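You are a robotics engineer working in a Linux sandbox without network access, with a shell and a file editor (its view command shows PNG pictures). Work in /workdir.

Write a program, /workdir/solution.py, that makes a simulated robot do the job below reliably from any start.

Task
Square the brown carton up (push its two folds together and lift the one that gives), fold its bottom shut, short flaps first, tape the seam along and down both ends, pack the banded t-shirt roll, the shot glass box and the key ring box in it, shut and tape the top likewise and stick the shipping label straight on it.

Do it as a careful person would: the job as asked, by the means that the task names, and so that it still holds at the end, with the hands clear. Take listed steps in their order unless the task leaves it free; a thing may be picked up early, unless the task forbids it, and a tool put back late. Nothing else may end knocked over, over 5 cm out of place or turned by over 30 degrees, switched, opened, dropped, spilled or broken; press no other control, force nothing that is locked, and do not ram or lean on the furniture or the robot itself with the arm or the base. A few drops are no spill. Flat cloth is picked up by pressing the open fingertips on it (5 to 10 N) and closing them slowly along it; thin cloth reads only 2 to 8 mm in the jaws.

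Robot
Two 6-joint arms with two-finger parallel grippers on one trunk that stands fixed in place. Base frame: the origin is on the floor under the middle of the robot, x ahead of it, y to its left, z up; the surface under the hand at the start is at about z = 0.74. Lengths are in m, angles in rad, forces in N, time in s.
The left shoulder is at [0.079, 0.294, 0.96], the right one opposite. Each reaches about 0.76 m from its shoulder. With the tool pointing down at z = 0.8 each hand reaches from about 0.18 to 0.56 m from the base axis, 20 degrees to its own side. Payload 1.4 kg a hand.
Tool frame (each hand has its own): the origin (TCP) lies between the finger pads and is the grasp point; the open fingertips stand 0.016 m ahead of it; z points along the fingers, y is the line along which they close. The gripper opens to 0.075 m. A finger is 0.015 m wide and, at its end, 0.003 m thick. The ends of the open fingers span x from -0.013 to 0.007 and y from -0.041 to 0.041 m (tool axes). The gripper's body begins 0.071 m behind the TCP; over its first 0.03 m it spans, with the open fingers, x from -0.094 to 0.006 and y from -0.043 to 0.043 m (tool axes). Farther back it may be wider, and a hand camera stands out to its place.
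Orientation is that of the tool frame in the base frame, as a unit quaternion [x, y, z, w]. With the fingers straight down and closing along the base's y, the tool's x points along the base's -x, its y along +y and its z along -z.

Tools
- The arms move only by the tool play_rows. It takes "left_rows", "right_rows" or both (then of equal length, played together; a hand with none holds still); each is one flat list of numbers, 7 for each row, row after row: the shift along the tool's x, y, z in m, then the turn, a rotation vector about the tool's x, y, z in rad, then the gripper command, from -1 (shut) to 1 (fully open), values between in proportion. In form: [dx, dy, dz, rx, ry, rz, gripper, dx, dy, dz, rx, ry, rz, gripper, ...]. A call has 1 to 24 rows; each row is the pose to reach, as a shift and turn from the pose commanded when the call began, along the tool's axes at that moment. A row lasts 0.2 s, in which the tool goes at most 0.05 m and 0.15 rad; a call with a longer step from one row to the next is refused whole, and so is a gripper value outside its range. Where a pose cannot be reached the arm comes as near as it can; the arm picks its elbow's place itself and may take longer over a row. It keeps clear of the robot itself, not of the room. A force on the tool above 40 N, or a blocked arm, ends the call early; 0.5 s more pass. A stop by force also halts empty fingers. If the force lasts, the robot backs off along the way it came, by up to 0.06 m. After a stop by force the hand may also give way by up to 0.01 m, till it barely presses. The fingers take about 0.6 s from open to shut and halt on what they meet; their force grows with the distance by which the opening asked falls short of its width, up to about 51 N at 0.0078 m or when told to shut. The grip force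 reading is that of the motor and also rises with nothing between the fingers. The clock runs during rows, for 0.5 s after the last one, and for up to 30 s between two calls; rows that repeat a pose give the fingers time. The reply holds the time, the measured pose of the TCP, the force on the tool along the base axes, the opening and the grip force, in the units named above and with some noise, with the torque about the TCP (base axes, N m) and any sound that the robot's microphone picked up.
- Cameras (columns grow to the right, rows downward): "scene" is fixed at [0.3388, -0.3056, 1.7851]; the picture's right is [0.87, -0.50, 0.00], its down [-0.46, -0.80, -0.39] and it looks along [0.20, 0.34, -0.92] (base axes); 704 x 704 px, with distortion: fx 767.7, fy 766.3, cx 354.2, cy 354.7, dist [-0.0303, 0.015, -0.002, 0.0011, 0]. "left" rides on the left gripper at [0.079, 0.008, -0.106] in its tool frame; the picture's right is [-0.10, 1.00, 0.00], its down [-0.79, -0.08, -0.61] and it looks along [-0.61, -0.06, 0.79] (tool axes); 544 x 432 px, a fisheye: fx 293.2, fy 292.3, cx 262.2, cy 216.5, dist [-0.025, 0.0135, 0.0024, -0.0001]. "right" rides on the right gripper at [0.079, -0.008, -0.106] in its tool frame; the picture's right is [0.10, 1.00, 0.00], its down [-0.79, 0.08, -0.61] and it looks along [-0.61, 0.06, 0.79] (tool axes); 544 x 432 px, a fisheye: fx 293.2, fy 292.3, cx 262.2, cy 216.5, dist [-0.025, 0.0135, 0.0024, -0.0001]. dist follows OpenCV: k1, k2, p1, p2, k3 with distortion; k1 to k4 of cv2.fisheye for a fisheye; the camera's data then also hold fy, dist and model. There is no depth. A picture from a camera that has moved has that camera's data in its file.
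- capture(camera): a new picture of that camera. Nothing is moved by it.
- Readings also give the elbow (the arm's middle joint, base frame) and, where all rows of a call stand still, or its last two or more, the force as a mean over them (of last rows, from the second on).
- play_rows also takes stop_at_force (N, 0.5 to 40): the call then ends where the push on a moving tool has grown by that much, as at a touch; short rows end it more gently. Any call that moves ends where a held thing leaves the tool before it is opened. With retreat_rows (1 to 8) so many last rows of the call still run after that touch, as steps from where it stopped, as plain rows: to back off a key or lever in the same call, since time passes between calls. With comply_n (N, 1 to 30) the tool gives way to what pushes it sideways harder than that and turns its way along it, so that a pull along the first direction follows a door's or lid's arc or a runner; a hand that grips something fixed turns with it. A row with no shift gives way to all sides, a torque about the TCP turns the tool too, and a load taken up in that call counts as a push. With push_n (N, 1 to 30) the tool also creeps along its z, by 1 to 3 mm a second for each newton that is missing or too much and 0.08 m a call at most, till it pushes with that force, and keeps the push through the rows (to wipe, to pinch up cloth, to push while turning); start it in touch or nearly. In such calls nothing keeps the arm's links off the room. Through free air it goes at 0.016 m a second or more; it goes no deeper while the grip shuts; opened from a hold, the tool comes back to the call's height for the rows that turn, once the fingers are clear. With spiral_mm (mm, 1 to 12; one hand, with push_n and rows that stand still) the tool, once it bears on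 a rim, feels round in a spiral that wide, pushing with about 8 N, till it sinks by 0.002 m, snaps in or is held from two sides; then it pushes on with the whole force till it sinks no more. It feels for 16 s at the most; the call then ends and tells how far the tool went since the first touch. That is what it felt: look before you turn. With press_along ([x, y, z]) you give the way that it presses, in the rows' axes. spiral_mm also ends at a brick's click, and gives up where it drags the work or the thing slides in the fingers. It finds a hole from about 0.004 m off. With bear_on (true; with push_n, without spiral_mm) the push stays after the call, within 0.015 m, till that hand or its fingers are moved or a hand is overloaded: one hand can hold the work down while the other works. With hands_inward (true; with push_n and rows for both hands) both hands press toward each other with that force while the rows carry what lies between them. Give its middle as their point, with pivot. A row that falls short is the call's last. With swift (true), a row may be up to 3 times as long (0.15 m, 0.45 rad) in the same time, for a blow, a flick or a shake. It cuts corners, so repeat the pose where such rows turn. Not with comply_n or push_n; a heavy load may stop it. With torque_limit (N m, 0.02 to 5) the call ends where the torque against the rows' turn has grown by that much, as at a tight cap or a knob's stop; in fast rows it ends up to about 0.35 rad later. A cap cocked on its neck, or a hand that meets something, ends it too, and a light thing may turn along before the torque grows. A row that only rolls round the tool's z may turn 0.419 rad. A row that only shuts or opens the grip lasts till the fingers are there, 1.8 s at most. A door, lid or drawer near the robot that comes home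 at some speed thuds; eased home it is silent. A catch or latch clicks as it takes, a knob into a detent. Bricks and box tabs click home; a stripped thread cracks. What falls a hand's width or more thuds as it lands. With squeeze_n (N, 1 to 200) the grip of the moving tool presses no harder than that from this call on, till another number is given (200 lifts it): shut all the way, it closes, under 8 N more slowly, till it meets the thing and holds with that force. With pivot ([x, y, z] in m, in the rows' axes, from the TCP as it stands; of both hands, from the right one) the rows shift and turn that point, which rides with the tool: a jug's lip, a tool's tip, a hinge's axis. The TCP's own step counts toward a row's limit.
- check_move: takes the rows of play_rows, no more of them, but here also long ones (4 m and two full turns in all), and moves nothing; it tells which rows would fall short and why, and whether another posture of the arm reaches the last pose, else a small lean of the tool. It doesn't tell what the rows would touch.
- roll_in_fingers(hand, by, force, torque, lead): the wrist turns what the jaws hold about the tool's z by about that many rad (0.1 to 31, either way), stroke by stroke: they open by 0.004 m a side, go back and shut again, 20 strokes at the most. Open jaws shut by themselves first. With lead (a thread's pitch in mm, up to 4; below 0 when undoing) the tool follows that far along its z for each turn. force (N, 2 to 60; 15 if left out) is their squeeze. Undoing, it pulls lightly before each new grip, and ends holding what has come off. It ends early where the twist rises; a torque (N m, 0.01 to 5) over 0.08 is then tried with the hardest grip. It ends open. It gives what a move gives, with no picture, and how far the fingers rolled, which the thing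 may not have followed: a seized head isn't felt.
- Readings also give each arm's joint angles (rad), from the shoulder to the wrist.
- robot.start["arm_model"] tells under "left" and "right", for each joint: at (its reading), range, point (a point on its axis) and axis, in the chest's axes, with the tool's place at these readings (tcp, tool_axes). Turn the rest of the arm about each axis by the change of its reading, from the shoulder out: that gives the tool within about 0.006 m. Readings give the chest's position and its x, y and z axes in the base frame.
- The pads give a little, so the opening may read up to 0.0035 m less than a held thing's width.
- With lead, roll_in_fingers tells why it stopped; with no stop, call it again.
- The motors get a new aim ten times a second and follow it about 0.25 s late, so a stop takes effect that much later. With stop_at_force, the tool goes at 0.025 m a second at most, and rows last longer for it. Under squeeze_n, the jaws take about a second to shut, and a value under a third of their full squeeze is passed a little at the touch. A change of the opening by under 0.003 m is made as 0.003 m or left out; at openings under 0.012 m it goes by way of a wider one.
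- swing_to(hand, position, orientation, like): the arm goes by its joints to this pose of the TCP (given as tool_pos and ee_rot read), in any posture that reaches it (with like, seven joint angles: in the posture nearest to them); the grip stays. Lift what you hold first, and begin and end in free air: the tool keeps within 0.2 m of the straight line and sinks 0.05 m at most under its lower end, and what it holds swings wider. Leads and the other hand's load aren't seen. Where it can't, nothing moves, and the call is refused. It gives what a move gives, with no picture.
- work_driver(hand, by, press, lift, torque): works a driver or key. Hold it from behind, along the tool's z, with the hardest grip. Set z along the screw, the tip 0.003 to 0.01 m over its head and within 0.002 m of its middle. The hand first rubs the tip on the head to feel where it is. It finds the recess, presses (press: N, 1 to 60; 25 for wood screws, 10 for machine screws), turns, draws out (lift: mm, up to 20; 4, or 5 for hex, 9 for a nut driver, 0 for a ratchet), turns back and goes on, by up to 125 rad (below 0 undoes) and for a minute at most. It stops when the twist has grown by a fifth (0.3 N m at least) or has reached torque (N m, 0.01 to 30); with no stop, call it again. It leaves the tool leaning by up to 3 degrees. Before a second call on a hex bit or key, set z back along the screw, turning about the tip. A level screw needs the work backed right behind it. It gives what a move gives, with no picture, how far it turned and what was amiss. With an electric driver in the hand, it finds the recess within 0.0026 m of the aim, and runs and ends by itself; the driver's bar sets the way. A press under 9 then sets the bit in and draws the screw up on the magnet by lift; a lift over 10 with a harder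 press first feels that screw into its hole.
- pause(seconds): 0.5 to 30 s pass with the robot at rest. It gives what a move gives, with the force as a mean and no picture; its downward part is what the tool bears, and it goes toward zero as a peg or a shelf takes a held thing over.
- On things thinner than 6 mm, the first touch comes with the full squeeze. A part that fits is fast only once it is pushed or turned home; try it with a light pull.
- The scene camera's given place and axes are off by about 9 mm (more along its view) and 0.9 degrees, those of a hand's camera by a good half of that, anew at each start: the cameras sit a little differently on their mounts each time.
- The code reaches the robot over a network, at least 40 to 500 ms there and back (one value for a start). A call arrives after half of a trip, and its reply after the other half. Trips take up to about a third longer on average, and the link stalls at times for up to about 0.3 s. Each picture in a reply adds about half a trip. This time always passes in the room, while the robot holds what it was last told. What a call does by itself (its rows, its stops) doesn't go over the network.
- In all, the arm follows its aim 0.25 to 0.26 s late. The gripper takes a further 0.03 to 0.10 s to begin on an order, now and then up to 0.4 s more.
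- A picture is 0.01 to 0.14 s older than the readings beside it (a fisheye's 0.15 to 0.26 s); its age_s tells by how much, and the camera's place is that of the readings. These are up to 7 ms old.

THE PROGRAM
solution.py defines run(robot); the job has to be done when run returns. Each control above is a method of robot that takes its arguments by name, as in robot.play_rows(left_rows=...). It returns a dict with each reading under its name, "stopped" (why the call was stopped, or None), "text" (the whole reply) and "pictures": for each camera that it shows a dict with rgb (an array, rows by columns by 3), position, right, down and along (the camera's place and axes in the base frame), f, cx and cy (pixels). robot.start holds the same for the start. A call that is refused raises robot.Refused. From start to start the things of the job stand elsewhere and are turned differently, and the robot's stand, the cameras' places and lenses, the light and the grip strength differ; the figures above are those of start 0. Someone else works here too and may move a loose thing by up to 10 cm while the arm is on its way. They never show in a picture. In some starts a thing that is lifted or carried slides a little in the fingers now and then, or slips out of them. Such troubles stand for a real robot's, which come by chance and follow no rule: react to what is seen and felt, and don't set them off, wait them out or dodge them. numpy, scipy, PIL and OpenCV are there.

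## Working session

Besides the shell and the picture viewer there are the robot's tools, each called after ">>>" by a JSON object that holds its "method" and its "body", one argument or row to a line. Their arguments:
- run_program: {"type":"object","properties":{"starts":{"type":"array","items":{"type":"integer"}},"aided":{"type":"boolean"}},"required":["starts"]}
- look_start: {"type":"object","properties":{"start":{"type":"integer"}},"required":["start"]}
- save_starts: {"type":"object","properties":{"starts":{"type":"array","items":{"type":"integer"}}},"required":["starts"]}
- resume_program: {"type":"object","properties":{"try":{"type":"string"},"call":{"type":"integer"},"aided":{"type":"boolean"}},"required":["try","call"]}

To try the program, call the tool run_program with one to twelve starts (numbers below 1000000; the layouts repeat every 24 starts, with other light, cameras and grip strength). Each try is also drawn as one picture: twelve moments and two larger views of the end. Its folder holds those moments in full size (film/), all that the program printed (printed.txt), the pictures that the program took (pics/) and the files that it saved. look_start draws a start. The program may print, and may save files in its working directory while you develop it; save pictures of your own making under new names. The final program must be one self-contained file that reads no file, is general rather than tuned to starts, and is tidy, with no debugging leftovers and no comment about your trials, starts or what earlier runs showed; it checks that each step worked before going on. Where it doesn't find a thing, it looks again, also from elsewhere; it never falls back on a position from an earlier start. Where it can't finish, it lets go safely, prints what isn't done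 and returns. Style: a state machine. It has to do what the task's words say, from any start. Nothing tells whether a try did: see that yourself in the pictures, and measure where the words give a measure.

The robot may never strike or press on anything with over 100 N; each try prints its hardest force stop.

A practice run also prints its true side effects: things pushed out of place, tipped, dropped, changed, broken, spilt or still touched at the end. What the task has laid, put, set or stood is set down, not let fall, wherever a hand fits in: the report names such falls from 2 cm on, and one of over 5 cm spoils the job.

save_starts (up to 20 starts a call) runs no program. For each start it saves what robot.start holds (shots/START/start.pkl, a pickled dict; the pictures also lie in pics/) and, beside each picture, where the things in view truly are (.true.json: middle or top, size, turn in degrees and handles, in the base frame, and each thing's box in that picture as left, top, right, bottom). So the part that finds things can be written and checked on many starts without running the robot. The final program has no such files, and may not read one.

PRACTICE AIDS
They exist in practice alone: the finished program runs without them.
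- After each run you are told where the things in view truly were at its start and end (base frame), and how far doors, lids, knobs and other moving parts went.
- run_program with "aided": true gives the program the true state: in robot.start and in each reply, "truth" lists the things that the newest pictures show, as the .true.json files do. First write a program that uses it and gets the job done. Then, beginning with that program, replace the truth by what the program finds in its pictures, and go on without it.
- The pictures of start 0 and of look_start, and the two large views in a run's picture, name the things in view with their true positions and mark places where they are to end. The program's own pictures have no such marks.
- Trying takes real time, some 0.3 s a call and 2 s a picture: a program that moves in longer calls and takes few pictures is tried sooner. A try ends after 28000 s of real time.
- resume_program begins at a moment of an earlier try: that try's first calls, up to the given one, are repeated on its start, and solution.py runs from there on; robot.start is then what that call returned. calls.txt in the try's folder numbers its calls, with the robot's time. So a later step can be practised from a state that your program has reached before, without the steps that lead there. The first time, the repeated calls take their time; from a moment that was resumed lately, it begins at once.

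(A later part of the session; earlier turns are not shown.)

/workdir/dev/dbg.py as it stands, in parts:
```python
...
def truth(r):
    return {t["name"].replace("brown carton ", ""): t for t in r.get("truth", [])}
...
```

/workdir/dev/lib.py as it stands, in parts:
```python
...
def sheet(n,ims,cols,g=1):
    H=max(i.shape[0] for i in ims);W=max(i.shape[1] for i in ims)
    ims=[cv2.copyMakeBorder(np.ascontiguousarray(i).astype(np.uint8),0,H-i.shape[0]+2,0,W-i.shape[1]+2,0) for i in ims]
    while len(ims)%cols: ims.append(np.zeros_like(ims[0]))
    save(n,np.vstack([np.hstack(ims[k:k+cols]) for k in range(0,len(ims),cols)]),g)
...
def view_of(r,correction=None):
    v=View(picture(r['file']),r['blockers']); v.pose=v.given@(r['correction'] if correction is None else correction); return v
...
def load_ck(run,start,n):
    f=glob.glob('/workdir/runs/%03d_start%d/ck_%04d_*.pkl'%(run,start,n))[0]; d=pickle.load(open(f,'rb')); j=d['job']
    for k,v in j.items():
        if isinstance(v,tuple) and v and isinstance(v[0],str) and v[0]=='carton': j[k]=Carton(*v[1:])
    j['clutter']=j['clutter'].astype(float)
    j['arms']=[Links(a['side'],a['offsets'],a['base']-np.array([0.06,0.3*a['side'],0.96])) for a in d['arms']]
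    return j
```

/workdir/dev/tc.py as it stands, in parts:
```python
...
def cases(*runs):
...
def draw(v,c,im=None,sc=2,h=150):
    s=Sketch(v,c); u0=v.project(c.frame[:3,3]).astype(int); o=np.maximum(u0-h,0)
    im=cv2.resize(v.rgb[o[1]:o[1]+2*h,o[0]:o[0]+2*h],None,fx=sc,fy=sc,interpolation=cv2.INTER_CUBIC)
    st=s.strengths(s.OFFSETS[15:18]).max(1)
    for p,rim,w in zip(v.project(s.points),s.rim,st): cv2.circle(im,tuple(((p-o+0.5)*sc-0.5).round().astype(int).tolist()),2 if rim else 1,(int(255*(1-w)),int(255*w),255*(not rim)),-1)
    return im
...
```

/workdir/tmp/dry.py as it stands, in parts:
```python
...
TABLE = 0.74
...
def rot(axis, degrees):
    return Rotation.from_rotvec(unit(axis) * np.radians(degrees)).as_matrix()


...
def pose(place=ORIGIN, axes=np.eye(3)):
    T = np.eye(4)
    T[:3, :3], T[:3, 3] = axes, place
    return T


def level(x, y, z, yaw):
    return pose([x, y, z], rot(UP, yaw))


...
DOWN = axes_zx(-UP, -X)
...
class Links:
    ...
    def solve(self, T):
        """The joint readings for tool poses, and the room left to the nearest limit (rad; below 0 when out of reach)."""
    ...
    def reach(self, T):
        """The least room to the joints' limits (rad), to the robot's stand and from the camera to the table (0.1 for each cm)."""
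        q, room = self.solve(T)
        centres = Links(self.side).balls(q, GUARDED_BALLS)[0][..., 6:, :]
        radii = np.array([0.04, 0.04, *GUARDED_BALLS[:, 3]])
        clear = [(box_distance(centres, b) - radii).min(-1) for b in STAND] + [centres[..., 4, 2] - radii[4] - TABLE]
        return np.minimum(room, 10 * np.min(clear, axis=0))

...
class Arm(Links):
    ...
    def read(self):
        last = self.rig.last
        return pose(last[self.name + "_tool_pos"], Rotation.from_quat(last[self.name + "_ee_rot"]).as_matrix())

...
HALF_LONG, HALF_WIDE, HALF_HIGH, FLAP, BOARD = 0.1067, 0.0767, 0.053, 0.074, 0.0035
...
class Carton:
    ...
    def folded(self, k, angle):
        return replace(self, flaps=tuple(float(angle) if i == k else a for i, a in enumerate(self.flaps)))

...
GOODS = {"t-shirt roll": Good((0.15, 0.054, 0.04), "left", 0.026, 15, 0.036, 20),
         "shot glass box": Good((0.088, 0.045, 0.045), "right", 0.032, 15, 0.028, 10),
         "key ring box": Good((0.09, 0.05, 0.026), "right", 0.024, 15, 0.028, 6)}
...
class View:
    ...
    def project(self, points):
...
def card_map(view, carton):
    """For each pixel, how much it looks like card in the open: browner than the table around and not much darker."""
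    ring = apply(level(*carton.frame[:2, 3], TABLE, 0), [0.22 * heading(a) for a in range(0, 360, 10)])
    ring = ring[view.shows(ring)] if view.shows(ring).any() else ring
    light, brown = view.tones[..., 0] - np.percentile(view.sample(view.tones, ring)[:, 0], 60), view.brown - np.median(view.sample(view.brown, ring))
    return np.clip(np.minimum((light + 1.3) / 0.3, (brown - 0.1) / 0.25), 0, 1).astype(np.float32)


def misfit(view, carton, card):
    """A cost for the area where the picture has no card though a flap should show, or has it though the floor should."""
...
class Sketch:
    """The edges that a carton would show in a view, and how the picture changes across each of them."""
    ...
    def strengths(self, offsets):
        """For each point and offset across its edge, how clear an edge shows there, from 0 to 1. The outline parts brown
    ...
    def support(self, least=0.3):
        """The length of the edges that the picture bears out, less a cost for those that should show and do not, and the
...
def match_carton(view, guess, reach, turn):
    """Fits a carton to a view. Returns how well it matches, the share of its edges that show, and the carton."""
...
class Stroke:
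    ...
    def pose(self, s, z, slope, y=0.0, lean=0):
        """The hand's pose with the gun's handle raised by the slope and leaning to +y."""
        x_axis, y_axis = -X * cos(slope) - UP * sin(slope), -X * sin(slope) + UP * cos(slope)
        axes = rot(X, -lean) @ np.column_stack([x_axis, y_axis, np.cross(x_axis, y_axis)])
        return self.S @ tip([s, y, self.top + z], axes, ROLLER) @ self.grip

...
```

```bash
cd /workdir; cat > tmp/t1.py <<'E'
exec(open('dev/lib.py').read())
j=load_ck(112,102,366)
arm=j['arms'][1]; print(arm.offsets, arm.base)
def way_in(inside,good,low,arm,steeper):
    stops = ((0, 0, 0.225, -10, 15), (-0.02, 0.5, 0.13, 5, good.lean), (-0.02, 0.7, 0.09, 9, good.lean),(-0.007, 0.85, 0.06, 8, good.lean), (-0.01, 1, 0, 7, good.lean))
    return [inside @ pose([x, -arm.side * share * good.side, max(z, low)], rot(X, -arm.side * lean) @ rot(Y, pitch - steeper * (z > 0)) @ DOWN) for x, share, z, pitch, lean in stops]
for name,low in (("shot glass box",0.035),("key ring box",0.072)):
  for sp in ((0.372,0.041,7),(0.36,0.04,5),(0.38,0.045,9),(0.365,0.04,-7)):
    inside=level(sp[0],sp[1],TABLE+2*BOARD,sp[2])
    for st in (0,8):
        w=way_in(inside,GOODS[name],low,arm,st); print(name,sp,st,arm.reach(np.array(w)), arm.solve(w[-1])[0])
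E
python3 tmp/t1.py; grep -n "" runs/112_start100/log.txt | sed -n '/== fetch_gun/,$p' | cut -c1-200 | grep -v "heard\|gun_grip\|still_there" | head -110
```

```text
[-0.004  0.015 -0.004 -0.071 -0.01   0.08 ] [ 0.043 -0.304  0.965]
shot glass box (0.372, 0.041, 7) 0 [0.257 0.142 0.13  0.097 0.175] [0.748 1.227 0.72  1.253 1.368 0.53 ]
shot glass box (0.372, 0.041, 7) 8 [0.471 0.38  0.393 0.417 0.175] [0.748 1.227 0.72  1.253 1.368 0.53 ]
shot glass box (0.36, 0.04, 5) 0 [0.305 0.217 0.223 0.235 0.31 ] [0.759 1.147 0.88  1.163 1.368 0.578]
shot glass box (0.36, 0.04, 5) 8 [0.497 0.424 0.447 0.509 0.31 ] [0.759 1.147 0.88  1.163 1.368 0.578]
shot glass box (0.38, 0.045, 9) 0 [ 0.204  0.052 -0.003 -0.029  0.053] [0.746 1.334 0.505 1.369 1.368 0.493]
shot glass box (0.38, 0.045, 9) 8 [0.442 0.334 0.338 0.3   0.053] [0.746 1.334 0.505 1.369 1.368 0.493]
shot glass box (0.365, 0.04, -7) 0 [0.339 0.286 0.312 0.336 0.394] [0.736 1.106 0.961 1.083 1.374 0.769]
shot glass box (0.365, 0.04, -7) 8 [0.489 0.45  0.489 0.552 0.394] [0.736 1.106 0.961 1.083 1.374 0.769]
key ring box (0.372, 0.041, 7) 0 [ 0.257  0.023 -0.013 -0.084 -0.037] [0.765 1.355 0.31  1.573 1.424 0.549]
key ring box (0.372, 0.041, 7) 8 [ 0.471  0.287  0.297  0.272 -0.037] [0.765 1.355 0.31  1.573 1.424 0.549]
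key ring box (0.36, 0.04, 5) 0 [0.305 0.113 0.112 0.096 0.13 ] [0.776 1.183 0.655 1.393 1.422 0.595]
key ring box (0.36, 0.04, 5) 8 [0.497 0.332 0.353 0.374 0.13 ] [0.776 1.183 0.655 1.393 1.422 0.595]
key ring box (0.38, 0.045, 9) 0 [ 0.204 -0.168 -0.136 -0.154 -0.112] [0.763 1.39  0.244 1.609 1.425 0.512]
key ring box (0.38, 0.045, 9) 8 [ 0.442  0.239  0.232  0.161 -0.112] [0.763 1.39  0.244 1.609 1.425 0.512]
key ring box (0.365, 0.04, -7) 0 [0.339 0.166 0.188 0.169 0.187] [0.75  1.142 0.736 1.323 1.42  0.782]
key ring box (0.365, 0.04, -7) 8 [0.489 0.338 0.376 0.399 0.187] [0.75  1.142 0.736 1.323 1.42  0.782]
50:== fetch_gun #141 t=282
51:  #142 scene find_thing tape gun [0.614 0.382 0.769] yaw -10.9 (0.5s)
52:spot tape gun [ 0.495  0.32  30.   ] 0.06 0.24
55:  #147 scene find_thing tape gun [0.614 0.382 0.769] yaw -10.9 (0.5s)
56:  #158 scene find_thing tape gun [0.496 0.322 0.769] yaw 29.6 (0.5s)
58:  #170 scene find_thing tape gun [0.518 0.273 0.769] yaw 69.4 (0.7s)
59:== close #170 t=342
60:  #171 scene find_carton c [0.366 0.074 0.865] yaw 73.7 up 1.00 shear 13 flaps [-7.  4.  6. -6.] | off [-7.3 -6.8 -1.2] 0.2 shear -1 flaps [-7.  4.  6. -4.] (18.1s)
61:  #172 scene find_carton c [0.375 0.078 0.865] yaw 73.8 up 1.00 shear 13 flaps [-1. -2.  0.  0.] | off [ 1.5 -3.2 -1.2] 0.2 shear -0 flaps [-2. -2.  0.  2.] (18.9s)
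62:== fold_short #172 t=342
63:fold left 0 [  0. -10.  -1.]
64:  #183 scene find_carton None (17.6s)
65:  #186 scene find_carton None (16.3s)
66:  #188 left find_carton c [0.363 0.062 0.865] yaw 67.0 up 1.00 shear 7 flaps [ 21.   1.  -6. -10.] | off [ 3.1 -1.6 -1.3] -0.5 shear -1 flaps [-2.  3. -6. -8.] (3.4s)
67:fold left 2 [-0.03 20.    1.  ]
68:  #200 scene find_carton c [0.372 0.059 0.865] yaw 72.5 up 1.00 shear 6 flaps [23. -3.  6. -0.] | off [ 2.  -2.  -1.2] 0.1 shear -0 flaps [  1.  -2. -16.   1.] (15.2s)
69:** TROUBLE fold_short #200 a short flap's crease has not given ['fold_short:1958']
70:== open_long #206 t=486
71:  #207 scene find_carton c [0.372 0.059 0.865] yaw 72.6 up 1.00 shear 6 flaps [23. -3.  6. -1.] | off [ 1.4 -1.7 -1.2] 0.1 shear -0 flaps [  0.  -1. -16.   1.] (17.6s)
72:== close #207 t=486
73:  #208 scene find_carton c [0.372 0.059 0.865] yaw 72.5 up 1.00 shear 6 flaps [22. -3.  6. -0.] | off [ 1.5 -1.7 -1.2] 0.1 shear -0 flaps [  0.  -2. -16.   1.] (18.8s)
74:  #209 scene find_carton c [0.372 0.059 0.865] yaw 72.5 up 1.00 shear 6 flaps [23. -3.  6. -1.] | off [ 1.3 -1.6 -1.2] 0.1 shear -0 flaps [  0.  -1. -16.   1.] (19.6s)
75:== fold_short #209 t=486
76:fold left 2 [-0.03 10.    1.  ]
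77:  #219 scene find_carton None (21.5s)
78:  #222 scene find_carton c [0.363 0.061 0.865] yaw 72.3 up 1.00 shear 6 flaps [24.  4.  6. -7.] | off [-6.   2.8 -1. ] 0.6 shear -0 flaps [  1.   5. -19.  -7.] (19.2s)
79:** TROUBLE fold_short #222 a short flap's crease has not given ['fold_short:1958']
80:== open_long #228 t=613
81:  #229 scene find_carton c [0.363 0.061 0.865] yaw 72.2 up 1.00 shear 6 flaps [23.  4.  6. -7.] | off [-5.9  2.6 -1. ] 0.5 shear -0 flaps [1. 5. 0. 0.] (17.2s)
82:== close #229 t=613
83:  #230 scene find_carton c [0.363 0.061 0.865] yaw 72.1 up 1.00 shear 6 flaps [23.  3.  5. -7.] | off [-5.8  2.6 -1. ] 0.4 shear -0 flaps [ 1.  5. -0.  0.] (16.6s)
84:  #231 scene find_carton c [0.363 0.061 0.865] yaw 72.2 up 1.00 shear 6 flaps [23.  4.  6. -7.] | off [-5.8  2.6 -1. ] 0.5 shear -0 flaps [ 1.  5.  0. -0.] (16.5s)
85:== fold_short #231 t=613
86:fold left 2 [-0.03 10.    1.  ]
87:  #241 scene find_carton c [0.371 0.056 0.865] yaw 72.5 up 1.00 shear 6 flaps [22. -3. 25. -1.] | off [ 0.9 -2.  -1.2] 0.2 shear -0 flaps [-0. -2.  1.  1.] (15.7s)
88:  check swept #245 c [0.371 0.057 0.866] yaw 72.2 up 1.00 shear 3 flaps [96. -2. 92. -2.] 
89:  #249 scene find_carton c [0.37  0.055 0.865] yaw 72.5 up 1.00 shear 3 flaps [52. -3. 48. -1.] | off [ 0.8 -1.5 -1.2] 0.1 shear -0 flaps [ 3. -1.  1.  1.] (16.2s)
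90:  #250 scene find_carton c [0.37  0.055 0.865] yaw 72.5 up 1.00 shear 3 flaps [53. -3. 48. -1.] | off [ 0.7 -1.5 -1.2] 0.1 shear -0 flaps [ 4. -1.  1.  0.] (16.5s)
91:== latch #250 t=716
92:lean 76
93:  check skid #253 c [0.37  0.057 0.866] yaw 71.4 up 1.00 shear 2 flaps [98. -2. 91. -1.] 
94:  check bent #258 c [0.37  0.058 0.866] yaw 72.8 up 1.00 shear 3 flaps [99. 69. 91. -1.] 
95:  check finger #262 c [0.372 0.059 0.866] yaw 72.5 up 1.00 shear 3 flaps [89. 70. 88. -1.] 
96:  check pressed #266 c [0.371 0.059 0.866] yaw 72.6 up 1.00 shear 3 flaps [90. 90. 90. -1.] 
97:  #270 scene find_carton c [0.372 0.057 0.865] yaw 72.9 up 1.00 shear 3 flaps [88. 46. 88. -2.] | off [-0.7 -1.1 -1.2] 0.3 shear 0 flaps [-1.  2.  4. -1.] (2.2s)
98:  #271 scene find_carton c [0.372 0.057 0.865] yaw 72.9 up 1.00 shear 3 flaps [88. 46. 88. -2.] | off [-0.9 -1.1 -1.2] 0.3 shear 0 flaps [-1.  2.  4. -1.] (2.1s)
99:== shut_long #271 t=786
100:  #272 scene find_thing tape gun [0.518 0.273 0.769] yaw 69.4 (0.4s)
101:  #273 scene find_carton c [0.372 0.057 0.865] yaw 72.9 up 1.00 shear 3 flaps [88. 46. 88. -2.] | off [-0.7 -1.2 -1.2] 0.4 shear 0 flaps [-1.  2.  4. -1.] (2.0s)
102:fold right 3 [ 0. 30.  1.]
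103:  #282 scene find_carton c [0.427 0.013 0.865] yaw 24.2 up 1.00 shear 2 flaps [89. 46. 87. -3.] | off [-1.7 -0.4 -1.1] 0.3 shear -0 flaps [ 0.  4.  4. -2.] (2.4s)
104:fold right 3 [-0.093 62.     1.   ]
105:  #290 scene find_carton c [0.429 0.015 0.865] yaw 23.4 up 1.00 shear 0 flaps [87. 39. 87. 34.] | off [-1.3 -0.7 -1.3] 0.0 shear -0 flaps [2. 3. 2. 0.] (8.6s)
106:  check shut #297 c [0.433 0.011 0.866] yaw 24.4 up 1.00 shear 1 flaps [90. 90. 90. 89.] 
107:  #301 scene find_held_shut c [0.43  0.014 0.865] yaw 24.0 up 1.00 shear 0 flaps [90. 90. 90. 90.] | off [-2.9  2.2 -1.3] -0.0 shear -0 flaps [ 0. -0.  0. -0.] (0.1s)
108:held [-0.025  0.016] [-0.007 -0.005]
109:== tape #301 t=858
112:top -0.001
115:  check wall #313 c [0.432 0.012 0.866] yaw 24.4 up 1.00 shear 1 flaps [90. 90. 90. 90.] true roller [-122.    6.  -47.]
116:roller [-113.853  -43.724] 1
118:  edge [27.273 12.55 ]
119:  check top #316 c [0.432 0.013 0.866] yaw 24.2 up 1.00 shear 1 flaps [90. 90. 90. 90.] true roller [-70.  -0.  12.]
120:roller [-65.056  11.84 ] 4
125:  check mid #322 c [0.432 0.013 0.866] yaw 24.2 up 1.00 shear 1 flaps [90. 90. 90. 90.] true roller [56.  0. 12.]
126:roller [57.887 10.916] 9
130:far edge 0.23
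133:  check down #337 c [0.432 0.013 0.867] yaw 24.1 up 1.00 shear 1 flaps [90. 90. 90. 90.] true roller [122.   1. -49.]
134:roller [115.737 -47.035] 13
136:sounds Counter({'rip': 13, 'snap': 1})
137:  #346 scene find_carton c [0.43  0.013 0.865] yaw 24.3 up 1.00 shear 0 flaps [90. 90. 90. 90.] | off [-1.5  0.1 -1.1] -0.1 shear -0 flaps [ 0. -0.  0. -0.] (0.1s)
138:taped 1.0
139:== turn_over #346 t=933
140:  #347 scene find_carton c [0.43  0.013 0.865] yaw 24.3 up 1.00 shear 0 flaps [90. 90. 90. 90.] | off [-1.5  0.1 -1.1] -0.0 shear -0 flaps [ 0. -0.  0.  0.] (0.1s)
141:  check hanging #355 c [0.396 0.027 0.871] yaw 10.1 up 0.86 shear -1 flaps [0. 1. 0. 1.] 
142:  #359 scene find_carton None (16.4s)
143:  #362 scene find_carton None (17.1s)
144:  #364 left find_carton c [0.367 0.039 0.793] yaw 9.6 up 1.00 shear -0 flaps [-2.  2.  1. -1.] | off [-3.5 -1.6  0.7] 0.5 shear 0 flaps [-3.  1.  1. -2.] (1.9s)
145:== pack #364 t=1006
146:  #365 scene find_thing t-shirt roll [0.301 0.32  0.74 ] yaw -0.2 | off [-4.4  0.7  0. ] -0.2 (0.2s)
147:  #367 scene find_carton None (16.3s)
148:  #369 scene find_carton None (18.5s)
149:  #371 left find_carton c [0.368 0.04  0.793] yaw 9.6 up 1.00 shear -0 flaps [-2.  2.  1. -1.] | off [-3.1 -1.3  0.7] 0.5 shear 0 flaps [-2.  1.  1. -2.] (1.9s)
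151:low [ 0.003 -0.002  0.006]
152:== pack #382 t=1078
153:  #383 scene find_thing shot glass box [ 0.279 -0.327  0.74 ] yaw 165.2 | off [-3.4 -4.4  0. ] 0.2 (0.3s)
154:  #385 scene find_carton None (17.5s)
155:  #388 scene find_carton None (18.2s)
156:  #390 left find_carton c [0.368 0.037 0.793] yaw 10.5 up 1.00 shear -0 flaps [-2.  1.  1. -1.] | off [-3.1 -1.3  0.7] 0.6 shear 0 flaps [-2.  1.  1. -2.] (1.9s)
158:low [ 0.002 -0.     0.003]
159:== pack #401 t=1150
160:  #402 scene find_thing key ring box [ 0.302 -0.424  0.74 ] yaw 0.5 | off [-2.2 -4.7  0. ] 0.5 (0.4s)
161:  #404 scene find_carton None (15.9s)
162:  #407 scene find_carton None (15.8s)
163:  #409 left find_carton c [0.364 0.037 0.793] yaw 10.4 up 1.00 shear -1 flaps [-5.  1.  3. -1.] | off [-6.4 -1.3  0.7] 0.5 shear -0 flaps [-5.  0.  3. -2.] (1.8s)
165:low [ 0.001 -0.001  0.002]
166:== pack #420 t=1219
167:== close #420 t=1219
168:  #422 scene find_carton None (16.1s)
169:  #425 scene find_carton None (16.7s)
170:  #427 left find_carton c [0.361 0.037 0.793] yaw 11.4 up 1.00 shear -0 flaps [-9.  0. 13. -1.] | off [-9.5 -2.4  0.7] 1.2 shear 1 flaps [-9.  0. 13. -2.] (2.1s)
171:  #429 scene find_carton None (16.7s)
172:  #431 scene find_carton None (16.1s)
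173:  #433 left find_carton c [0.362 0.037 0.793] yaw 11.5 up 1.00 shear 0 flaps [-9.  1. 12. -1.] | off [-8.8 -2.2  0.7] 1.2 shear 1 flaps [-9.  1. 12. -2.] (2.1s)
174:== fold_short #433 t=1307
175:fold left 0 [  0.03 -20.    -1.  ]
176:  #445 scene find_carton None (17.0s)
177:  #448 scene find_carton c [0.369 0.064 0.793] yaw 72.2 up 1.00 shear -1 flaps [25.  9. -2. -1.] | off [-2.   1.5  1. ] -0.2 shear -1 flaps [  3.   9. -14.  -0.] (15.8s)
178:fold left 2 [-0.015 10.     1.   ]
179:  #458 scene find_carton None (18.3s)
180:  #461 scene find_carton c [0.369 0.064 0.793] yaw 72.5 up 1.00 shear -1 flaps [25.  9. 22. -1.] | off [-2.3  0.4  1. ] -0.2 shear -1 flaps [ 2.  9. -3.  0.] (15.6s)
```

```bash
cd /workdir; cat src/5_eyes_carton.py; cat dev/pic; dev/pic 112:100 3 0.75 171 183 359
```

```text
# ------------------------------------------------------------------------------------------------- seeing the carton

FOLDINGS = ((0, 0, 0, 0), (48, 0, 48, 0), (87, 42, 87, 0), (87, 50, 87, 50), (90, 90, 90, 90))


def boards(carton):
    """The four flaps at the worked end, the four at the other and the four walls, each as a corner and two sides."""
    ends, found = (carton, carton.reversed()), []
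    for end, k in itertools.product(ends, range(4)):
        found.append((end.flap(k), 0.105 if k in LONG_FLAPS else 0.073, FLAP))
    for k in range(4):
        found.append((carton.hinge(k), *((0.105, -0.102) if k in LONG_FLAPS else (0.075, -0.094))))
    return np.array([(T[:3, 3] - half * T[:3, 0], 2 * half * T[:3, 0], height * T[:3, 2]) for T, half, height in found])


def edge_points(shapes):
    """Points along the boards' edges and the steps between them, by board, edge (crease, free edge, both sides) and point."""
    corner, u, v = np.moveaxis(shapes, 1, 0)
    starts, sides = np.stack([corner, corner + v, corner, corner + u], 1), np.stack([u, u, v, v], 1)
    points = starts[:, :, None] + sides[:, :, None] * ((np.arange(8) + 0.5) / 8)[:, None]
    return points, np.broadcast_to(sides[:, :, None] / 8, points.shape)


def first_hit(eye, points, shapes):
    """Where the rays to the points first meet one of the boards, as a share of their length."""
    corner, u, v = np.moveaxis(shapes, 1, 0)
    local = np.linalg.inv(np.stack([u, v, np.cross(u, v)], -1))
    start, rays = np.einsum("bij,bj->bi", local, eye - corner), np.einsum("bij,nj->nbi", local, points - eye)
    share = -start[:, 2] / (rays[..., 2] + 1e-12)
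    inside = (np.abs(start[:, :2] + share[..., None] * rays[..., :2] - 0.5) < 0.51).all(-1)
    return np.where(inside & (share > 0), share, np.inf).min(1)


def seam_taped(view, carton):
    """The share of the seam, as far as it is in sight, that shows amber between the two long flaps."""
    points = apply(carton.frame, grid(np.linspace(-0.098, 0.098, 25), (-0.045, -0.01, 0.01, 0.045), [HALF_HIGH])).reshape(-1, 4, 3)
    brown, shown = view.sample(view.brown, points), view.shows(points).all(1)
    return float(np.mean((brown[:, 1:3].min(1) - brown[:, ::3].max(1) > 0.25)[shown])) if shown.sum() > 8 else 0.0


def card_map(view, carton):
    """For each pixel, how much it looks like card in the open: browner than the table around and not much darker."""
    ring = apply(level(*carton.frame[:2, 3], TABLE, 0), [0.22 * heading(a) for a in range(0, 360, 10)])
    ring = ring[view.shows(ring)] if view.shows(ring).any() else ring
    light, brown = view.tones[..., 0] - np.percentile(view.sample(view.tones, ring)[:, 0], 60), view.brown - np.median(view.sample(view.brown, ring))
    return np.clip(np.minimum((light + 1.3) / 0.3, (brown - 0.1) / 0.25), 0, 1).astype(np.float32)


def misfit(view, carton, card):
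    """A cost for the area where the picture has no card though a flap should show, or has it though the floor should."""
    if not carton.standing:
        return 0.0
    patches = [(carton.flap(k) @ pose([0, -0.002, FLAP / 2], rot(X, 90)), 0.065, 0.03, 1) for k in range(4)]
    patches.append((level(*carton.frame[:2, 3], TABLE + 0.012, yaw_of(carton.frame)), 0.085, 0.055, 0))
    shapes, area = boards(carton), 0.0
    for T, half_length, half_width, wanted in patches:
        points = apply(T, grid(np.linspace(-half_length, half_length, 7), np.linspace(-half_width, half_width, 5), [0]))
        shown = (first_hit(view.eye, points, shapes) > 0.998) & view.shows(points)
        area += max(unit(view.eye - T[:3, 3]) @ T[:3, 2], 0) * 0.011 * np.mean(shown * np.abs(wanted - view.sample(card, points)))
    return 30 * area


class Sketch:
    """The edges that a carton would show in a view, and how the picture changes across each of them."""

    OFFSETS = np.linspace(-0.016, 0.016, 33)

    def __init__(self, view, carton):
        self.view, self.carton, shapes = view, carton, boards(carton)
        points, steps = edge_points(shapes)
        marked, cut, faint = np.zeros((3, *points.shape[:3]), bool)
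        marked[:8, 1:], cut[:8, 1] = True, True
        faint[:8, 2:], faint[4:8], faint[:4, 1] = True, carton.standing, np.array(carton.flaps)[:, None] > 89
        normals, lengthwise = (np.repeat(unit(v), 32, 0) for v in (np.cross(shapes[:, 1], shapes[:, 2]), shapes[:, 2]))
        points, steps = points.reshape(-1, 3), steps.reshape(-1, 3)
        if carton.standing:
            shapes = np.vstack([shapes, [(shapes[6, 0] * [1, 1, 0] + TABLE * UP, shapes[6, 1], shapes[4, 0] + shapes[4, 1] - shapes[6, 0])]])
        rays = unit(points - view.eye)
        across = np.cross(steps, rays) + 1e-9
        free = [np.isinf(first_hit(view.eye, points + side * 0.004 * unit(across), shapes)) for side in (1, -1)]
        in_front = (1 - first_hit(view.eye, points, shapes)) * np.linalg.norm(points - view.eye, axis=1) < 0.003
        self.used = used = np.flatnonzero(in_front & (marked.ravel() | free[0] | free[1]) & view.shows(points))
        self.rim, self.cut = (free[0] != free[1])[used], (cut.ravel() & ((lengthwise * rays).sum(1) < -0.5))[used]
        self.needed = self.rim | ~faint.ravel()[used]
        self.across, self.steps = unit(across[used]) * np.where(free[0][used], 1, -1)[:, None], steps[used]
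        thickness = (self.rim & ~self.cut) * BOARD / 2 * np.abs((self.across * normals[used]).sum(1))
        self.points, lengths = points[used] + self.across * thickness[:, None], np.linalg.norm(across[used], axis=1)
        # Edges that fall on the same line in the picture share its worth.
        gaps = (rays[used] - rays[used, None]) * np.linalg.norm(self.points - view.eye, axis=1)[:, None, None]
        aside = (gaps * self.across[:, None]).sum(-1)
        lengthways = np.sqrt(np.maximum((gaps ** 2).sum(-1) - aside ** 2, 0))
        overlap = np.clip((lengths + lengths[:, None]) / 2 - lengthways, 0, np.minimum(lengths, lengths[:, None]))
        self.lengths = lengths ** 2 / (overlap * np.clip(2 - np.abs(aside) / 0.003, 0, 1) * (self.across @ self.across.T) ** 2).sum(1)

    def strengths(self, offsets):
        """For each point and offset across its edge, how clear an edge shows there, from 0 to 1. The outline parts brown
        from grey, a cut edge shows its dark flutes, and any other edge is a step in brightness."""
        def tones_at(shift):
            points = self.points[:, None] + (offsets + shift)[:, None] * self.across[:, None]
            return np.moveaxis(self.view.sample(self.view.tones, points + np.linspace(-0.4, 0.4, 6)[:, None, None, None] * self.steps[:, None]).mean(0), -1, 0)

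        (light_in, red_in, yellow_in), (light_out, red_out, yellow_out) = tones_at(-0.0015), tones_at(0.0015)
        fall, step = yellow_in - yellow_out + (red_in - red_out) / 2, np.abs(light_in - light_out)
        beside = np.array([tones_at(-0.0035)[0], tones_at(0.0035)[0]])
        flutes = 0.75 * beside.min(0) + 0.25 * beside.max(0) - tones_at(0)[0]
        strength = np.maximum(np.where(self.rim[:, None], fall / 0.22, step / 0.2), 0)
        strength = np.where(self.cut[:, None], np.maximum(0.4 * strength, flutes / 0.12), strength)
        return strength ** 2 / (1 + strength ** 2)

    def support(self, least=0.3):
        """The length of the edges that the picture bears out, less a cost for those that should show and do not, and the
        share of these that do."""
        needed = self.lengths * self.needed
        if needed.sum() < least:
            return -1.0, 0.0
        clear = self.strengths(np.array([-0.0015, 0, 0.0015])).max(1)
        return np.where(self.needed, clear - 0.4, np.maximum(clear - 0.4, 0)) @ self.lengths, clear @ needed / needed.sum()

    def placed_best(self, reach, turn):
        """The carton shifted and turned, within the limits, to where its outline best parts brown from grey."""
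        F, rim = self.carton.frame, np.flatnonzero(self.rim)[::2]
        shifts = np.arange(-reach, reach + 0.001, 0.01)
        spots, brown = grid(F[0, 3] + shifts, F[1, 3] + shifts, np.arange(-turn, turn + 1, 6)), self.view.brown
        inner, outer = (self.view.sample(brown, placed(self.points[rim] + side * self.across[rim] - F[:3, 3] * [1, 1, 0], spots)) for side in (-0.008, 0.008))
        x, y, yaw = spots[np.argmax(np.clip(inner - outer, -0.2, 0.6) @ self.lengths[rim] - 0.1 * np.linalg.norm(spots[:, :2] - F[:2, 3], axis=1))]
        return self.carton.at(pose([x, y, F[2, 3]], rot(UP, yaw) @ F[:3, :3]))

    def fitted(self, blur):
        """The carton changed a little, so that its edges fall on those in the picture that are within about `blur`."""
        carton, F = self.carton, self.carton.frame
        shut, stiff = min(carton.flaps) >= 90, carton.shear > 85 or min(carton.under) >= 90
        spread = np.array([0.02, 0.02, 10, 0.5 if shut or stiff else 10, *[5 if carton.standing and not shut else 0.3] * 4])

        def changed(dx, dy, turn, shear, *flaps):
            spot = F[0, 3] + dx, F[1, 3] + dy, yaw_of(F) + turn
            frame = level(*spot[:2], F[2, 3], spot[2]) if carton.standing else lying(*spot, carton.shear + shear).frame
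            return Carton(frame, min(carton.shear + shear, FLAT_SHEAR + 1), tuple(np.clip(np.add(carton.flaps, flaps), -30, 91).tolist()), carton.under)

        shapes = [edge_points(boards(changed(*change)))[0].reshape(-1, 3)[self.used] for change in np.vstack([np.zeros(8), -0.02 * np.diag(spread)])]
        slopes = np.column_stack([((shapes[0] - shape) * self.across).sum(1) / 0.02 for shape in shapes[1:]])
        strengths, change = self.strengths(self.OFFSETS) ** 2, np.zeros(8)
        for width in np.geomspace(blur, 0.0012, 12):
            pull = strengths * np.exp(-0.5 * ((self.OFFSETS - (slopes @ change)[:, None]) / width) ** 2)
            weights = self.lengths * pull.sum(1) / (pull.sum(1) + 0.4) / 0.02 / width ** 2
            targets = pull @ self.OFFSETS / (pull.sum(1) + 1e-9)
            change = np.linalg.solve(slopes.T * weights @ slopes + 3 * np.eye(8), slopes.T @ (weights * targets))
        return changed(*change * spread)


def match_carton(view, guess, reach, turn):
    """Fits a carton to a view. Returns how well it matches, the share of its edges that show, and the carton."""
    sketch = Sketch(view, guess)
    if sketch.lengths[sketch.rim].sum() < 0.25:
        return -1.0, 0.0, guess
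    carton = Sketch(view, sketch.placed_best(reach, turn)).fitted(0.007)
    card = card_map(view, carton)

    def worth(k, angle):
        folded = carton.folded(k, angle)
        return Sketch(view, folded).support()[0] - misfit(view, folded, card) + 0.03 * np.exp(-((angle - guess.flaps[k]) / 20) ** 2)

    for blur in (0.004, 0.002):
        if min(guess.flaps) > 75 and seam_taped(view, carton) > 0.5:
            carton = replace(carton, flaps=(90.0,) * 4)
        elif carton.standing:
            for k in LONG_FLAPS + SHORT_FLAPS:
                over = max(carton.flaps[i] for i in LONG_FLAPS) * (k in SHORT_FLAPS)
                angles = [84 + over / 15] if over > 20 else [carton.flaps[k], *range(-9, 91, 3)]
                carton = carton.folded(k, max(angles, key=lambda angle: worth(k, angle)))
        carton = Sketch(view, carton).fitted(blur)
    score, share = Sketch(view, carton).support()
    return score - misfit(view, carton, card), share, carton


def find_held_shut(view, guess):
    """The carton while a hand holds its flaps down and hides part of it."""
    carton = guess
    for blur in (0.008, 0.004, 0.002):
        carton = replace(Sketch(view, carton).fitted(blur), flaps=guess.flaps)
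    return carton if Sketch(view, carton).support(0.18)[1] > 0.4 else None


def find_half_shut(view, guess):
    """The carton with one end taped and the other open, whichever is up."""
    carton = find_carton(view, guess)
    return carton if carton and (max(carton.flaps) < 45 or min(carton.flaps) > 75) else None


def find_carton(view, guess):
    """The carton: about as it is guessed to be, else farther off, else in any other way that it may have come to rest."""
    x, y, yaw = *guess.frame[:2, 3], yaw_of(guess.frame)
    ends = [c.at(level(x, y, TABLE + (HALF_HIGH if min(c.under) > 75 else 0.125), yaw)) for c in (guess, guess.reversed())
            if min(c.under) > 75 or max(c.under) < 20]
    on_side = [lying(x, y, yaw, shear) for shear in (FLAT_SHEAR, 73, 60, 46, 32, 17, 2, -13) if max(guess.flaps + guess.under) < 20]
    likely, matches = [guess] if guess.standing else on_side, []
    refolded = [replace(guess, flaps=flaps) for flaps in FOLDINGS if guess.standing]
    for shapes, reach, turn, enough in ((likely, 0.04, 18, 0.7), (likely, 0.15, 42, 0.68), (refolded, 0.15, 42, 0.58), (ends + on_side, 0.15, 90, 0.58)):
        matches += [match_carton(view, shape, reach, turn) for shape in shapes]
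        _, share, carton = max(matches, key=lambda match: match[0])
        if share > enough:
            return carton
    return None


#!/usr/bin/env python3
# pic run cols scale call... -> tmp/a.png ; scene pictures are cropped to the work area
import sys
exec(open('/workdir/dev/lib.py').read())
run=sys.argv[1]; d=[x for x in glob.glob('/workdir/runs/%03d_*'%int(run.split(':')[0])) if ':' not in run or x.endswith('start'+run.split(':')[1])][0]
R={r['n']:r for r in records(d) if r['kind']=='view'}; ims=[]; sc=float(sys.argv[3])
for n in sys.argv[4:]:
    r=R[int(n)]; v=view_of(r); im=v.rgb
    if r['camera']=='scene':
        c=r['carton']; u=v.project(c[1][:3,3] if c else [0.42,0.03,0.8]).astype(int); h=int(globals().get('H',150))
        im=im[max(u[1]-h,0):u[1]+h,max(u[0]-h,0):u[0]+h]
    else: im=cv2.resize(im[::-1,::-1],None,fx=0.6,fy=0.6,interpolation=cv2.INTER_AREA)
    ims.append(label_im(cv2.resize(im,None,fx=sc,fy=sc,interpolation=cv2.INTER_CUBIC),n))
sheet('a',ims,int(sys.argv[2]),0.8)
```

View /workdir/tmp/a.png

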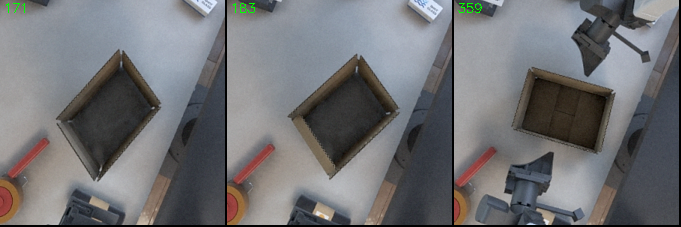

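```bash
cd /workdir; cat src/4_camera.py; cat dev/tcar.py; cat dev/trec.py
```

```text
# ----------------------------------------------------------------------------------------------------------- cameras

def tones(rgb):
    """Lightness, redness and yellowness, on scales on which the light's strength and colour only add a constant."""
    mix = np.array([[1 / 3, 1 / 3, 1 / 3], [2, -2, 0], [1, 1, -2]], np.float32)
    return np.log(np.asarray(rgb, np.float32) + 10) @ mix.T


class View:
    """A picture with its camera's lens, its pose as given and as corrected, and the balls (centres, radii) in its way."""

    def __init__(self, picture, blockers=None):
        self.rgb = np.ascontiguousarray(picture["rgb"]).astype(np.uint8)
        U, _, Vt = np.linalg.svd(np.column_stack([picture["right"], picture["down"], picture["along"]]).astype(float))
        self.given = self.pose = pose(picture["position"], U @ Vt)
        self.focal = np.array([picture["f"], picture.get("fy", picture["f"])], float)
        self.centre = np.array([picture["cx"], picture["cy"]], float)
        self.lens = np.array([*picture.get("dist", []), 0, 0, 0, 0, 0], float)[:5]
        self.fisheye = picture.get("model") == "fisheye"
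        self.blockers = blockers
        self.tones = cv2.GaussianBlur(tones(self.rgb), (0, 0), 1.0 if self.fisheye else 0.7)
        self.brown = self.tones @ np.float32([0, 0.5, 1])

    @property
    def eye(self):
        return self.pose[:3, 3]

    def project(self, points):
        p, k = (np.asarray(points, float) - self.eye) @ self.pose[:3, :3], self.lens
        if self.fisheye:
            r = np.maximum(np.hypot(p[..., 0], p[..., 1]), 1e-9)
            angle = np.minimum(np.arctan2(r, p[..., 2]), 1.6)
            a2 = angle * angle
            bent = p[..., :2] * (angle * (1 + a2 * (k[0] + a2 * (k[1] + a2 * (k[2] + a2 * k[3])))) / r)[..., None]
        else:
            x, y = (np.clip(p[..., i] / np.maximum(p[..., 2], 1e-3), -1.5, 1.5) for i in (0, 1))
            r2 = x * x + y * y
            radial = 1 + r2 * (k[0] + r2 * (k[1] + r2 * k[4]))
            bent = np.stack([x * radial + 2 * k[2] * x * y + k[3] * (r2 + 2 * x * x),
                             y * radial + k[2] * (r2 + 2 * y * y) + 2 * k[3] * x * y], -1)
        return bent * self.focal + self.centre

    def sample(self, image, points):
        """The values of a picture-sized image where the points show."""
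        pixels = self.project(points).astype(np.float32)
        flat = np.resize(pixels.reshape(-1, 2), (-(-pixels.size // 2048), 1024, 2))
        values = cv2.remap(image, flat, None, cv2.INTER_LINEAR, borderMode=cv2.BORDER_REPLICATE)
        return values.reshape(-1, *image.shape[2:])[:pixels.size // 2].reshape(pixels.shape[:-1] + image.shape[2:])

    def outside(self, points, border=3):
        pixels = self.project(points)
        return ((pixels < border) | (pixels > np.array(self.rgb.shape[1::-1]) - 1 - border)).any(-1)

    def hidden(self, points, balls):
        """Which points lie behind one of the balls."""
        rays = np.asarray(points) - self.eye
        lengths = np.linalg.norm(rays, axis=-1, keepdims=True)
        centres = balls[0] - self.eye
        along = np.clip(rays @ centres.T / lengths, 0, lengths)
        return ((centres ** 2).sum(-1) - 2 * along * (rays @ centres.T) / lengths + along ** 2 < balls[1] ** 2).any(-1)

    def shows(self, points):
        return ~self.outside(points) & ~self.hidden(points, self.blockers)

    def behind(self, points, shape, margin=0.0):
        """Which points lie in or behind a box."""
        T, half = shape
        start = apply(inv(T), self.eye)
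        step = apply(inv(T), points) - start + 1e-12
        a, b = (-half - margin - start) / step, (half + margin - start) / step
        enter, leave = np.minimum(a, b).max(-1), np.maximum(a, b).min(-1)
        return (enter < leave) & (enter < 1) & (leave > 0)


# recorded carton views through find_carton; argv: every perturb(0/1) runs...
exec(open('/workdir/dev/tc.py').read())
from multiprocessing import Pool
runs=[int(a) for a in sys.argv[3:]]; every=int(sys.argv[1]); perturb=int(sys.argv[2])
C=list(cases(*runs))[::every]
def one(i):
    r,g,t=C[i]; v=view_of(r); t0=time.time(); dice=np.random.default_rng(i)
    if perturb:
        d=0.1*heading(dice.uniform(0,360))*dice.uniform(0.5,1); F=g.frame; g=g.at(pose(F[:3,3]+d,rot(UP,dice.uniform(-25,25))@F[:3,:3]))
        if perturb>1 and g.standing: g=replace(g,flaps=[(0,0,0,0),(25,0,25,0),(53,0,53,0),(86,40,86,0),(90,90,90,90)][dice.integers(5)])
    c=find_carton(v,g)
    return c and (c.frame,c.shear,c.flaps,c.under),c and Sketch(v,c).support()[1],time.time()-t0
with Pool(2) as p: R=p.map(one,range(len(C)),1)
rows={}; bad=[]
bias={d:np.median([(c[0]-t.frame)[:2,3] for (r,g,t),(c,_,_) in zip(C,R) if c and r['dir']==d],0) for d in {c[0]['dir'] for c in C}}
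for (r,g,t),(c,sh,dt) in zip(C,R):
    if c is None: print('  NONE',name(r),r['camera'],np.round(t.flaps),round(t.shear),'%.0fs'%dt); continue
    c=Carton(*c); e=1000*((c.frame-t.frame)[:2,3]-bias[r['dir']]); fl=np.subtract(c.flaps,t.flaps)
    row=[*e,wrapped(yaw_of(c.frame)-yaw_of(t.frame),180),c.shear-t.shear,np.abs(fl).max(),sh,dt]
    rows.setdefault((r['state'],r['camera']=='scene'),[]).append(row)
    if np.hypot(*e)>5 or abs(row[2])>1.6 or abs(row[3])>6.5 or row[4]>11: bad.append((r,c)); print('  BAD',name(r),r['camera'],'%.2f'%sh,e.round(1),round(row[2],1),'shear %.0f/%.0f'%(c.shear,t.shear),np.round(c.flaps),np.round(t.flaps)) if len(bad)<22 else 0
for k,a in rows.items(): a=np.array(a); print(k,len(a),'med',np.median(a[:,:4],0).round(1),'p90',np.percentile(abs(a[:,:5]),90,0).round(1),'share',np.percentile(a[:,5],[0,50]).round(2),'%.1fs'%a[:,6].mean())
print(len(bad),'bad of',len(C))
if bad: sheet('a',[label_im(draw(view_of(r),c,sc=1.25,h=135),name(r)) for r,c in bad[::max(1,len(bad)//8)][:8]],4,0.8)
exec(open('/workdir/dev/lib.py').read())
from multiprocessing import Pool
def one(d):
    out=[]
    for r in records(d):
        if r['file'] is None or r['kind'] not in ('still_there','find_thing','find_flat'): continue
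        v=view_of(r); tag=os.path.basename(d)+'#%d %s'%(r['n'],r['camera'])
        if r['kind']=='still_there':
            n,place=r['args']; sp,l=LOOKS[n].fit(v,(*place[:2,3],yaw_of(place)),0.4); t=true_thing(r['T'],n,place)
            moved=None if t is None else apart(t,place)
            out.append(('still',n,tag,l,still_there(v,n,place),moved,None if sp is None else (sp-[*place[:2,3],yaw_of(place)])*[1000,1000,1]))
        elif r['kind']=='find_thing':
            n,was=r['args'][:2]; f=find_thing(v,n,was); t=true_thing(r['T'],n,f)
            out.append(('find',n,tag,r['state'],f is not None,None if f is None or t is None else np.array(apart(f,t))*[1000,1],t is not None))
        else:
            f=find_flat(v); t=tidy_carton(true_carton(r['T']))
            out.append(('find','flat',tag,r['state'],f is not None,None if f is None or t is None else np.array(apart(f.frame,t.frame))*[1000,1],t is not None))
    return out
if __name__=='__main__':
    cv2.setNumThreads(1)
    with Pool(2) as p: R=sum(p.map(one,rundirs(*map(int,sys.argv[1:]))),[])
    for n in (*LOOKS,'flat'):
        s=[x for x in R if x[0]=='still' and x[1]==n]
        if s:
            print('still',n,len(s),'yes',sum(x[4] for x in s),'likeness',np.percentile([x[3] for x in s if x[4]],[0,10,50]).round(2))
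            for x in s:
                if not x[4] or (x[5] is not None and x[5][0]>0.012): print('    ',x[2],round(x[3],2),x[4],x[5] and np.round(x[5],3),None if x[6] is None else x[6].round(1))
        s=[x for x in R if x[0]=='find' and x[1]==n and x[3]!='calibrate']
        e=np.array([x[5] for x in s if x[5] is not None])
        print('find',n,len(s),'yes',sum(x[4] for x in s),'err',np.percentile(e,[50,90,100],axis=0).T.round(1).tolist(),'missed',[(x[2],x[3]) for x in s if not x[4]], 'calib missed',[x[2] for x in R if x[0]=='find' and x[1]==n and x[3]=='calibrate' and not x[4]])
```

```bash
cd /workdir; cat dev/tc.py; cat > tmp/t2.py <<'E'
exec(open('dev/tc.py').read())
C=[c for c in cases(112) if c[0]['dir'].endswith('start100') and c[0]['camera']=='scene']
ims=[]
for r,g,t in C:
    if r['n'] in (171,183,200,359,385):
        v=view_of(r); s=Sketch(v,t); cl=s.strengths(np.linspace(-0.006,0.006,9)).max(1)
        m=match_carton(v,g,0.04,18)
        print(r['n'],v.eye,'share at truth(+-6mm): rim',cl[s.rim&~s.cut].mean().round(2) if (s.rim&~s.cut).any() else None,(s.rim&~s.cut).sum(),'cut',cl[s.cut].mean().round(2),s.cut.sum(),'cut&rim',(s.cut&s.rim).sum(),'other',cl[~s.rim&~s.cut&s.needed].mean().round(2),(~s.rim&~s.cut&s.needed).sum(),'match',np.round(m[:2],2))
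        if r['n'] in(183,359):
            u=v.project(t.frame[:3,3]).astype(int); im=v.rgb[max(u[1]-85,0):u[1]+85,u[0]-85:u[0]+85]
            ims.append(cv2.resize(im,None,fx=3.2,fy=3.2,interpolation=cv2.INTER_CUBIC))
sheet('a',ims,2,0.8)
E
python3 tmp/t2.py
```

```text
# offline test of find_carton on recorded views
import sys
exec(open('/workdir/dev/lib.py').read())
def cases(*runs):
    seen=set()
    for d in rundirs(*runs):
        for r in records(d):
            if r['kind']=='find_carton' and r['file']:
                g=r['args'][0]; t=tidy_carton(true_carton(r['T'],g))
                if t is None: continue
                key=(d,r['camera'],tuple(np.round(t.frame[:3,3],3)),tuple(np.round(t.flaps)),round(t.shear),tuple(np.round(r['at']['right'][:3,3],2)),tuple(np.round(r['at']['left'][:3,3],2)))
                if key in seen: continue
                seen.add(key); yield r,g,t
def draw(v,c,im=None,sc=2,h=150):
    s=Sketch(v,c); u0=v.project(c.frame[:3,3]).astype(int); o=np.maximum(u0-h,0)
    im=cv2.resize(v.rgb[o[1]:o[1]+2*h,o[0]:o[0]+2*h],None,fx=sc,fy=sc,interpolation=cv2.INTER_CUBIC)
    st=s.strengths(s.OFFSETS[15:18]).max(1)
    for p,rim,w in zip(v.project(s.points),s.rim,st): cv2.circle(im,tuple(((p-o+0.5)*sc-0.5).round().astype(int).tolist()),2 if rim else 1,(int(255*(1-w)),int(255*w),255*(not rim)),-1)
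    return im
def name(r): return '%s:%d %s'%(r['dir'][-11:].split('/')[-1].replace('_start',':'),r['n'],r['state'])
183 [0.355 0.082 1.824] share at truth(+-6mm): rim 0.5 36 cut 0.6 32 cut&rim 24 other nan 0 match [0.13 0.57]
200 [0.355 0.082 1.824] share at truth(+-6mm): rim 0.56 57 cut 0.55 32 cut&rim 16 other nan 0 match [0.25 0.59]
359 [0.355 0.082 1.824] share at truth(+-6mm): rim 0.41 50 cut 0.48 32 cut&rim 32 other nan 0 match [0.16 0.44]
385 [0.355 0.082 1.824] share at truth(+-6mm): rim 0.34 54 cut 0.45 32 cut&rim 32 other nan 0 match [0.12 0.49]/workdir/tmp/t2.py:8: RuntimeWarning: Mean of empty slice.
  print(r['n'],v.eye,'share at truth(+-6mm): rim',cl[s.rim&~s.cut].mean().round(2) if (s.rim&~s.cut).any() else None,(s.rim&~s.cut).sum(),'cut',cl[s.cut].mean().round(2),s.cut.sum(),'cut&rim',(s.cut&s.rim).sum(),'other',cl[~s.rim&~s.cut&s.needed].mean().round(2),(~s.rim&~s.cut&s.needed).sum(),'match',np.round(m[:2],2))
numpy/_core/_methods.py:144: RuntimeWarning: invalid value encountered in divide
  ret = ret.dtype.type(ret / rcount)
```

View /workdir/tmp/a.png

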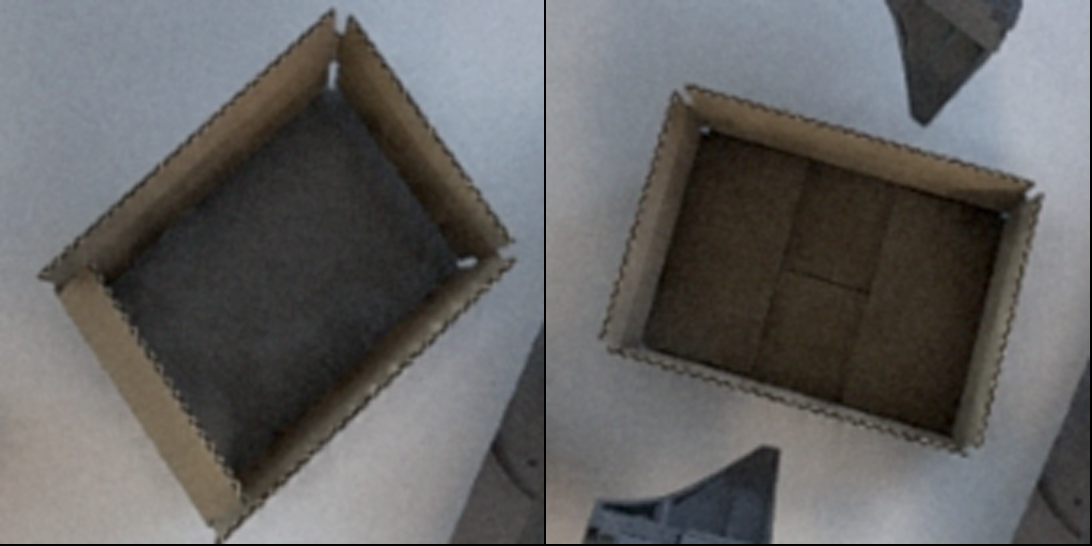

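```bash
cd /workdir; cat > tmp/t2.py <<'E'
exec(open('dev/tc.py').read())
C=[c for c in cases(112) if c[0]['dir'].endswith('start100') and c[0]['camera']=='scene']
ims=[]
for r,g,t in C:
    if r['n'] in (200,):
        v=view_of(r); m=match_carton(v,g,0.04,18); print(np.round(g.flaps),np.round(t.flaps),m[:2],np.round(m[2].flaps))
        c=m[2]; card=card_map(v,c)
        for a in range(-3,34,3):
            f=c.folded(2,a); print(a,np.round(Sketch(v,f).support(),3),round(misfit(v,f,card),3))
        ims+= [draw(v,c,sc=3,h=90),draw(v,c.folded(2,22),sc=3,h=90)]
sheet('a',ims,2,0.8)
E
python3 tmp/t2.py
```

```text
[ 21.   1.  25. -10.] [22. -1. 22. -2.] (np.float64(0.2531124614024626), np.float64(0.5893197068761324)) [23. -3.  6. -1.]
-3 [0.198 0.507] 0.023
0 [0.203 0.512] 0.023
3 [0.228 0.537] 0.023
6 [0.279 0.59 ] 0.023
9 [0.273 0.584] 0.027
12 [0.248 0.54 ] 0.028
15 [0.245 0.534] 0.028
18 [0.268 0.577] 0.028
21 [0.262 0.601] 0.027
24 [0.253 0.594] 0.026
27 [0.216 0.562] 0.038
30 [0.181 0.532] 0.047
33 [0.183 0.533] 0.065
```

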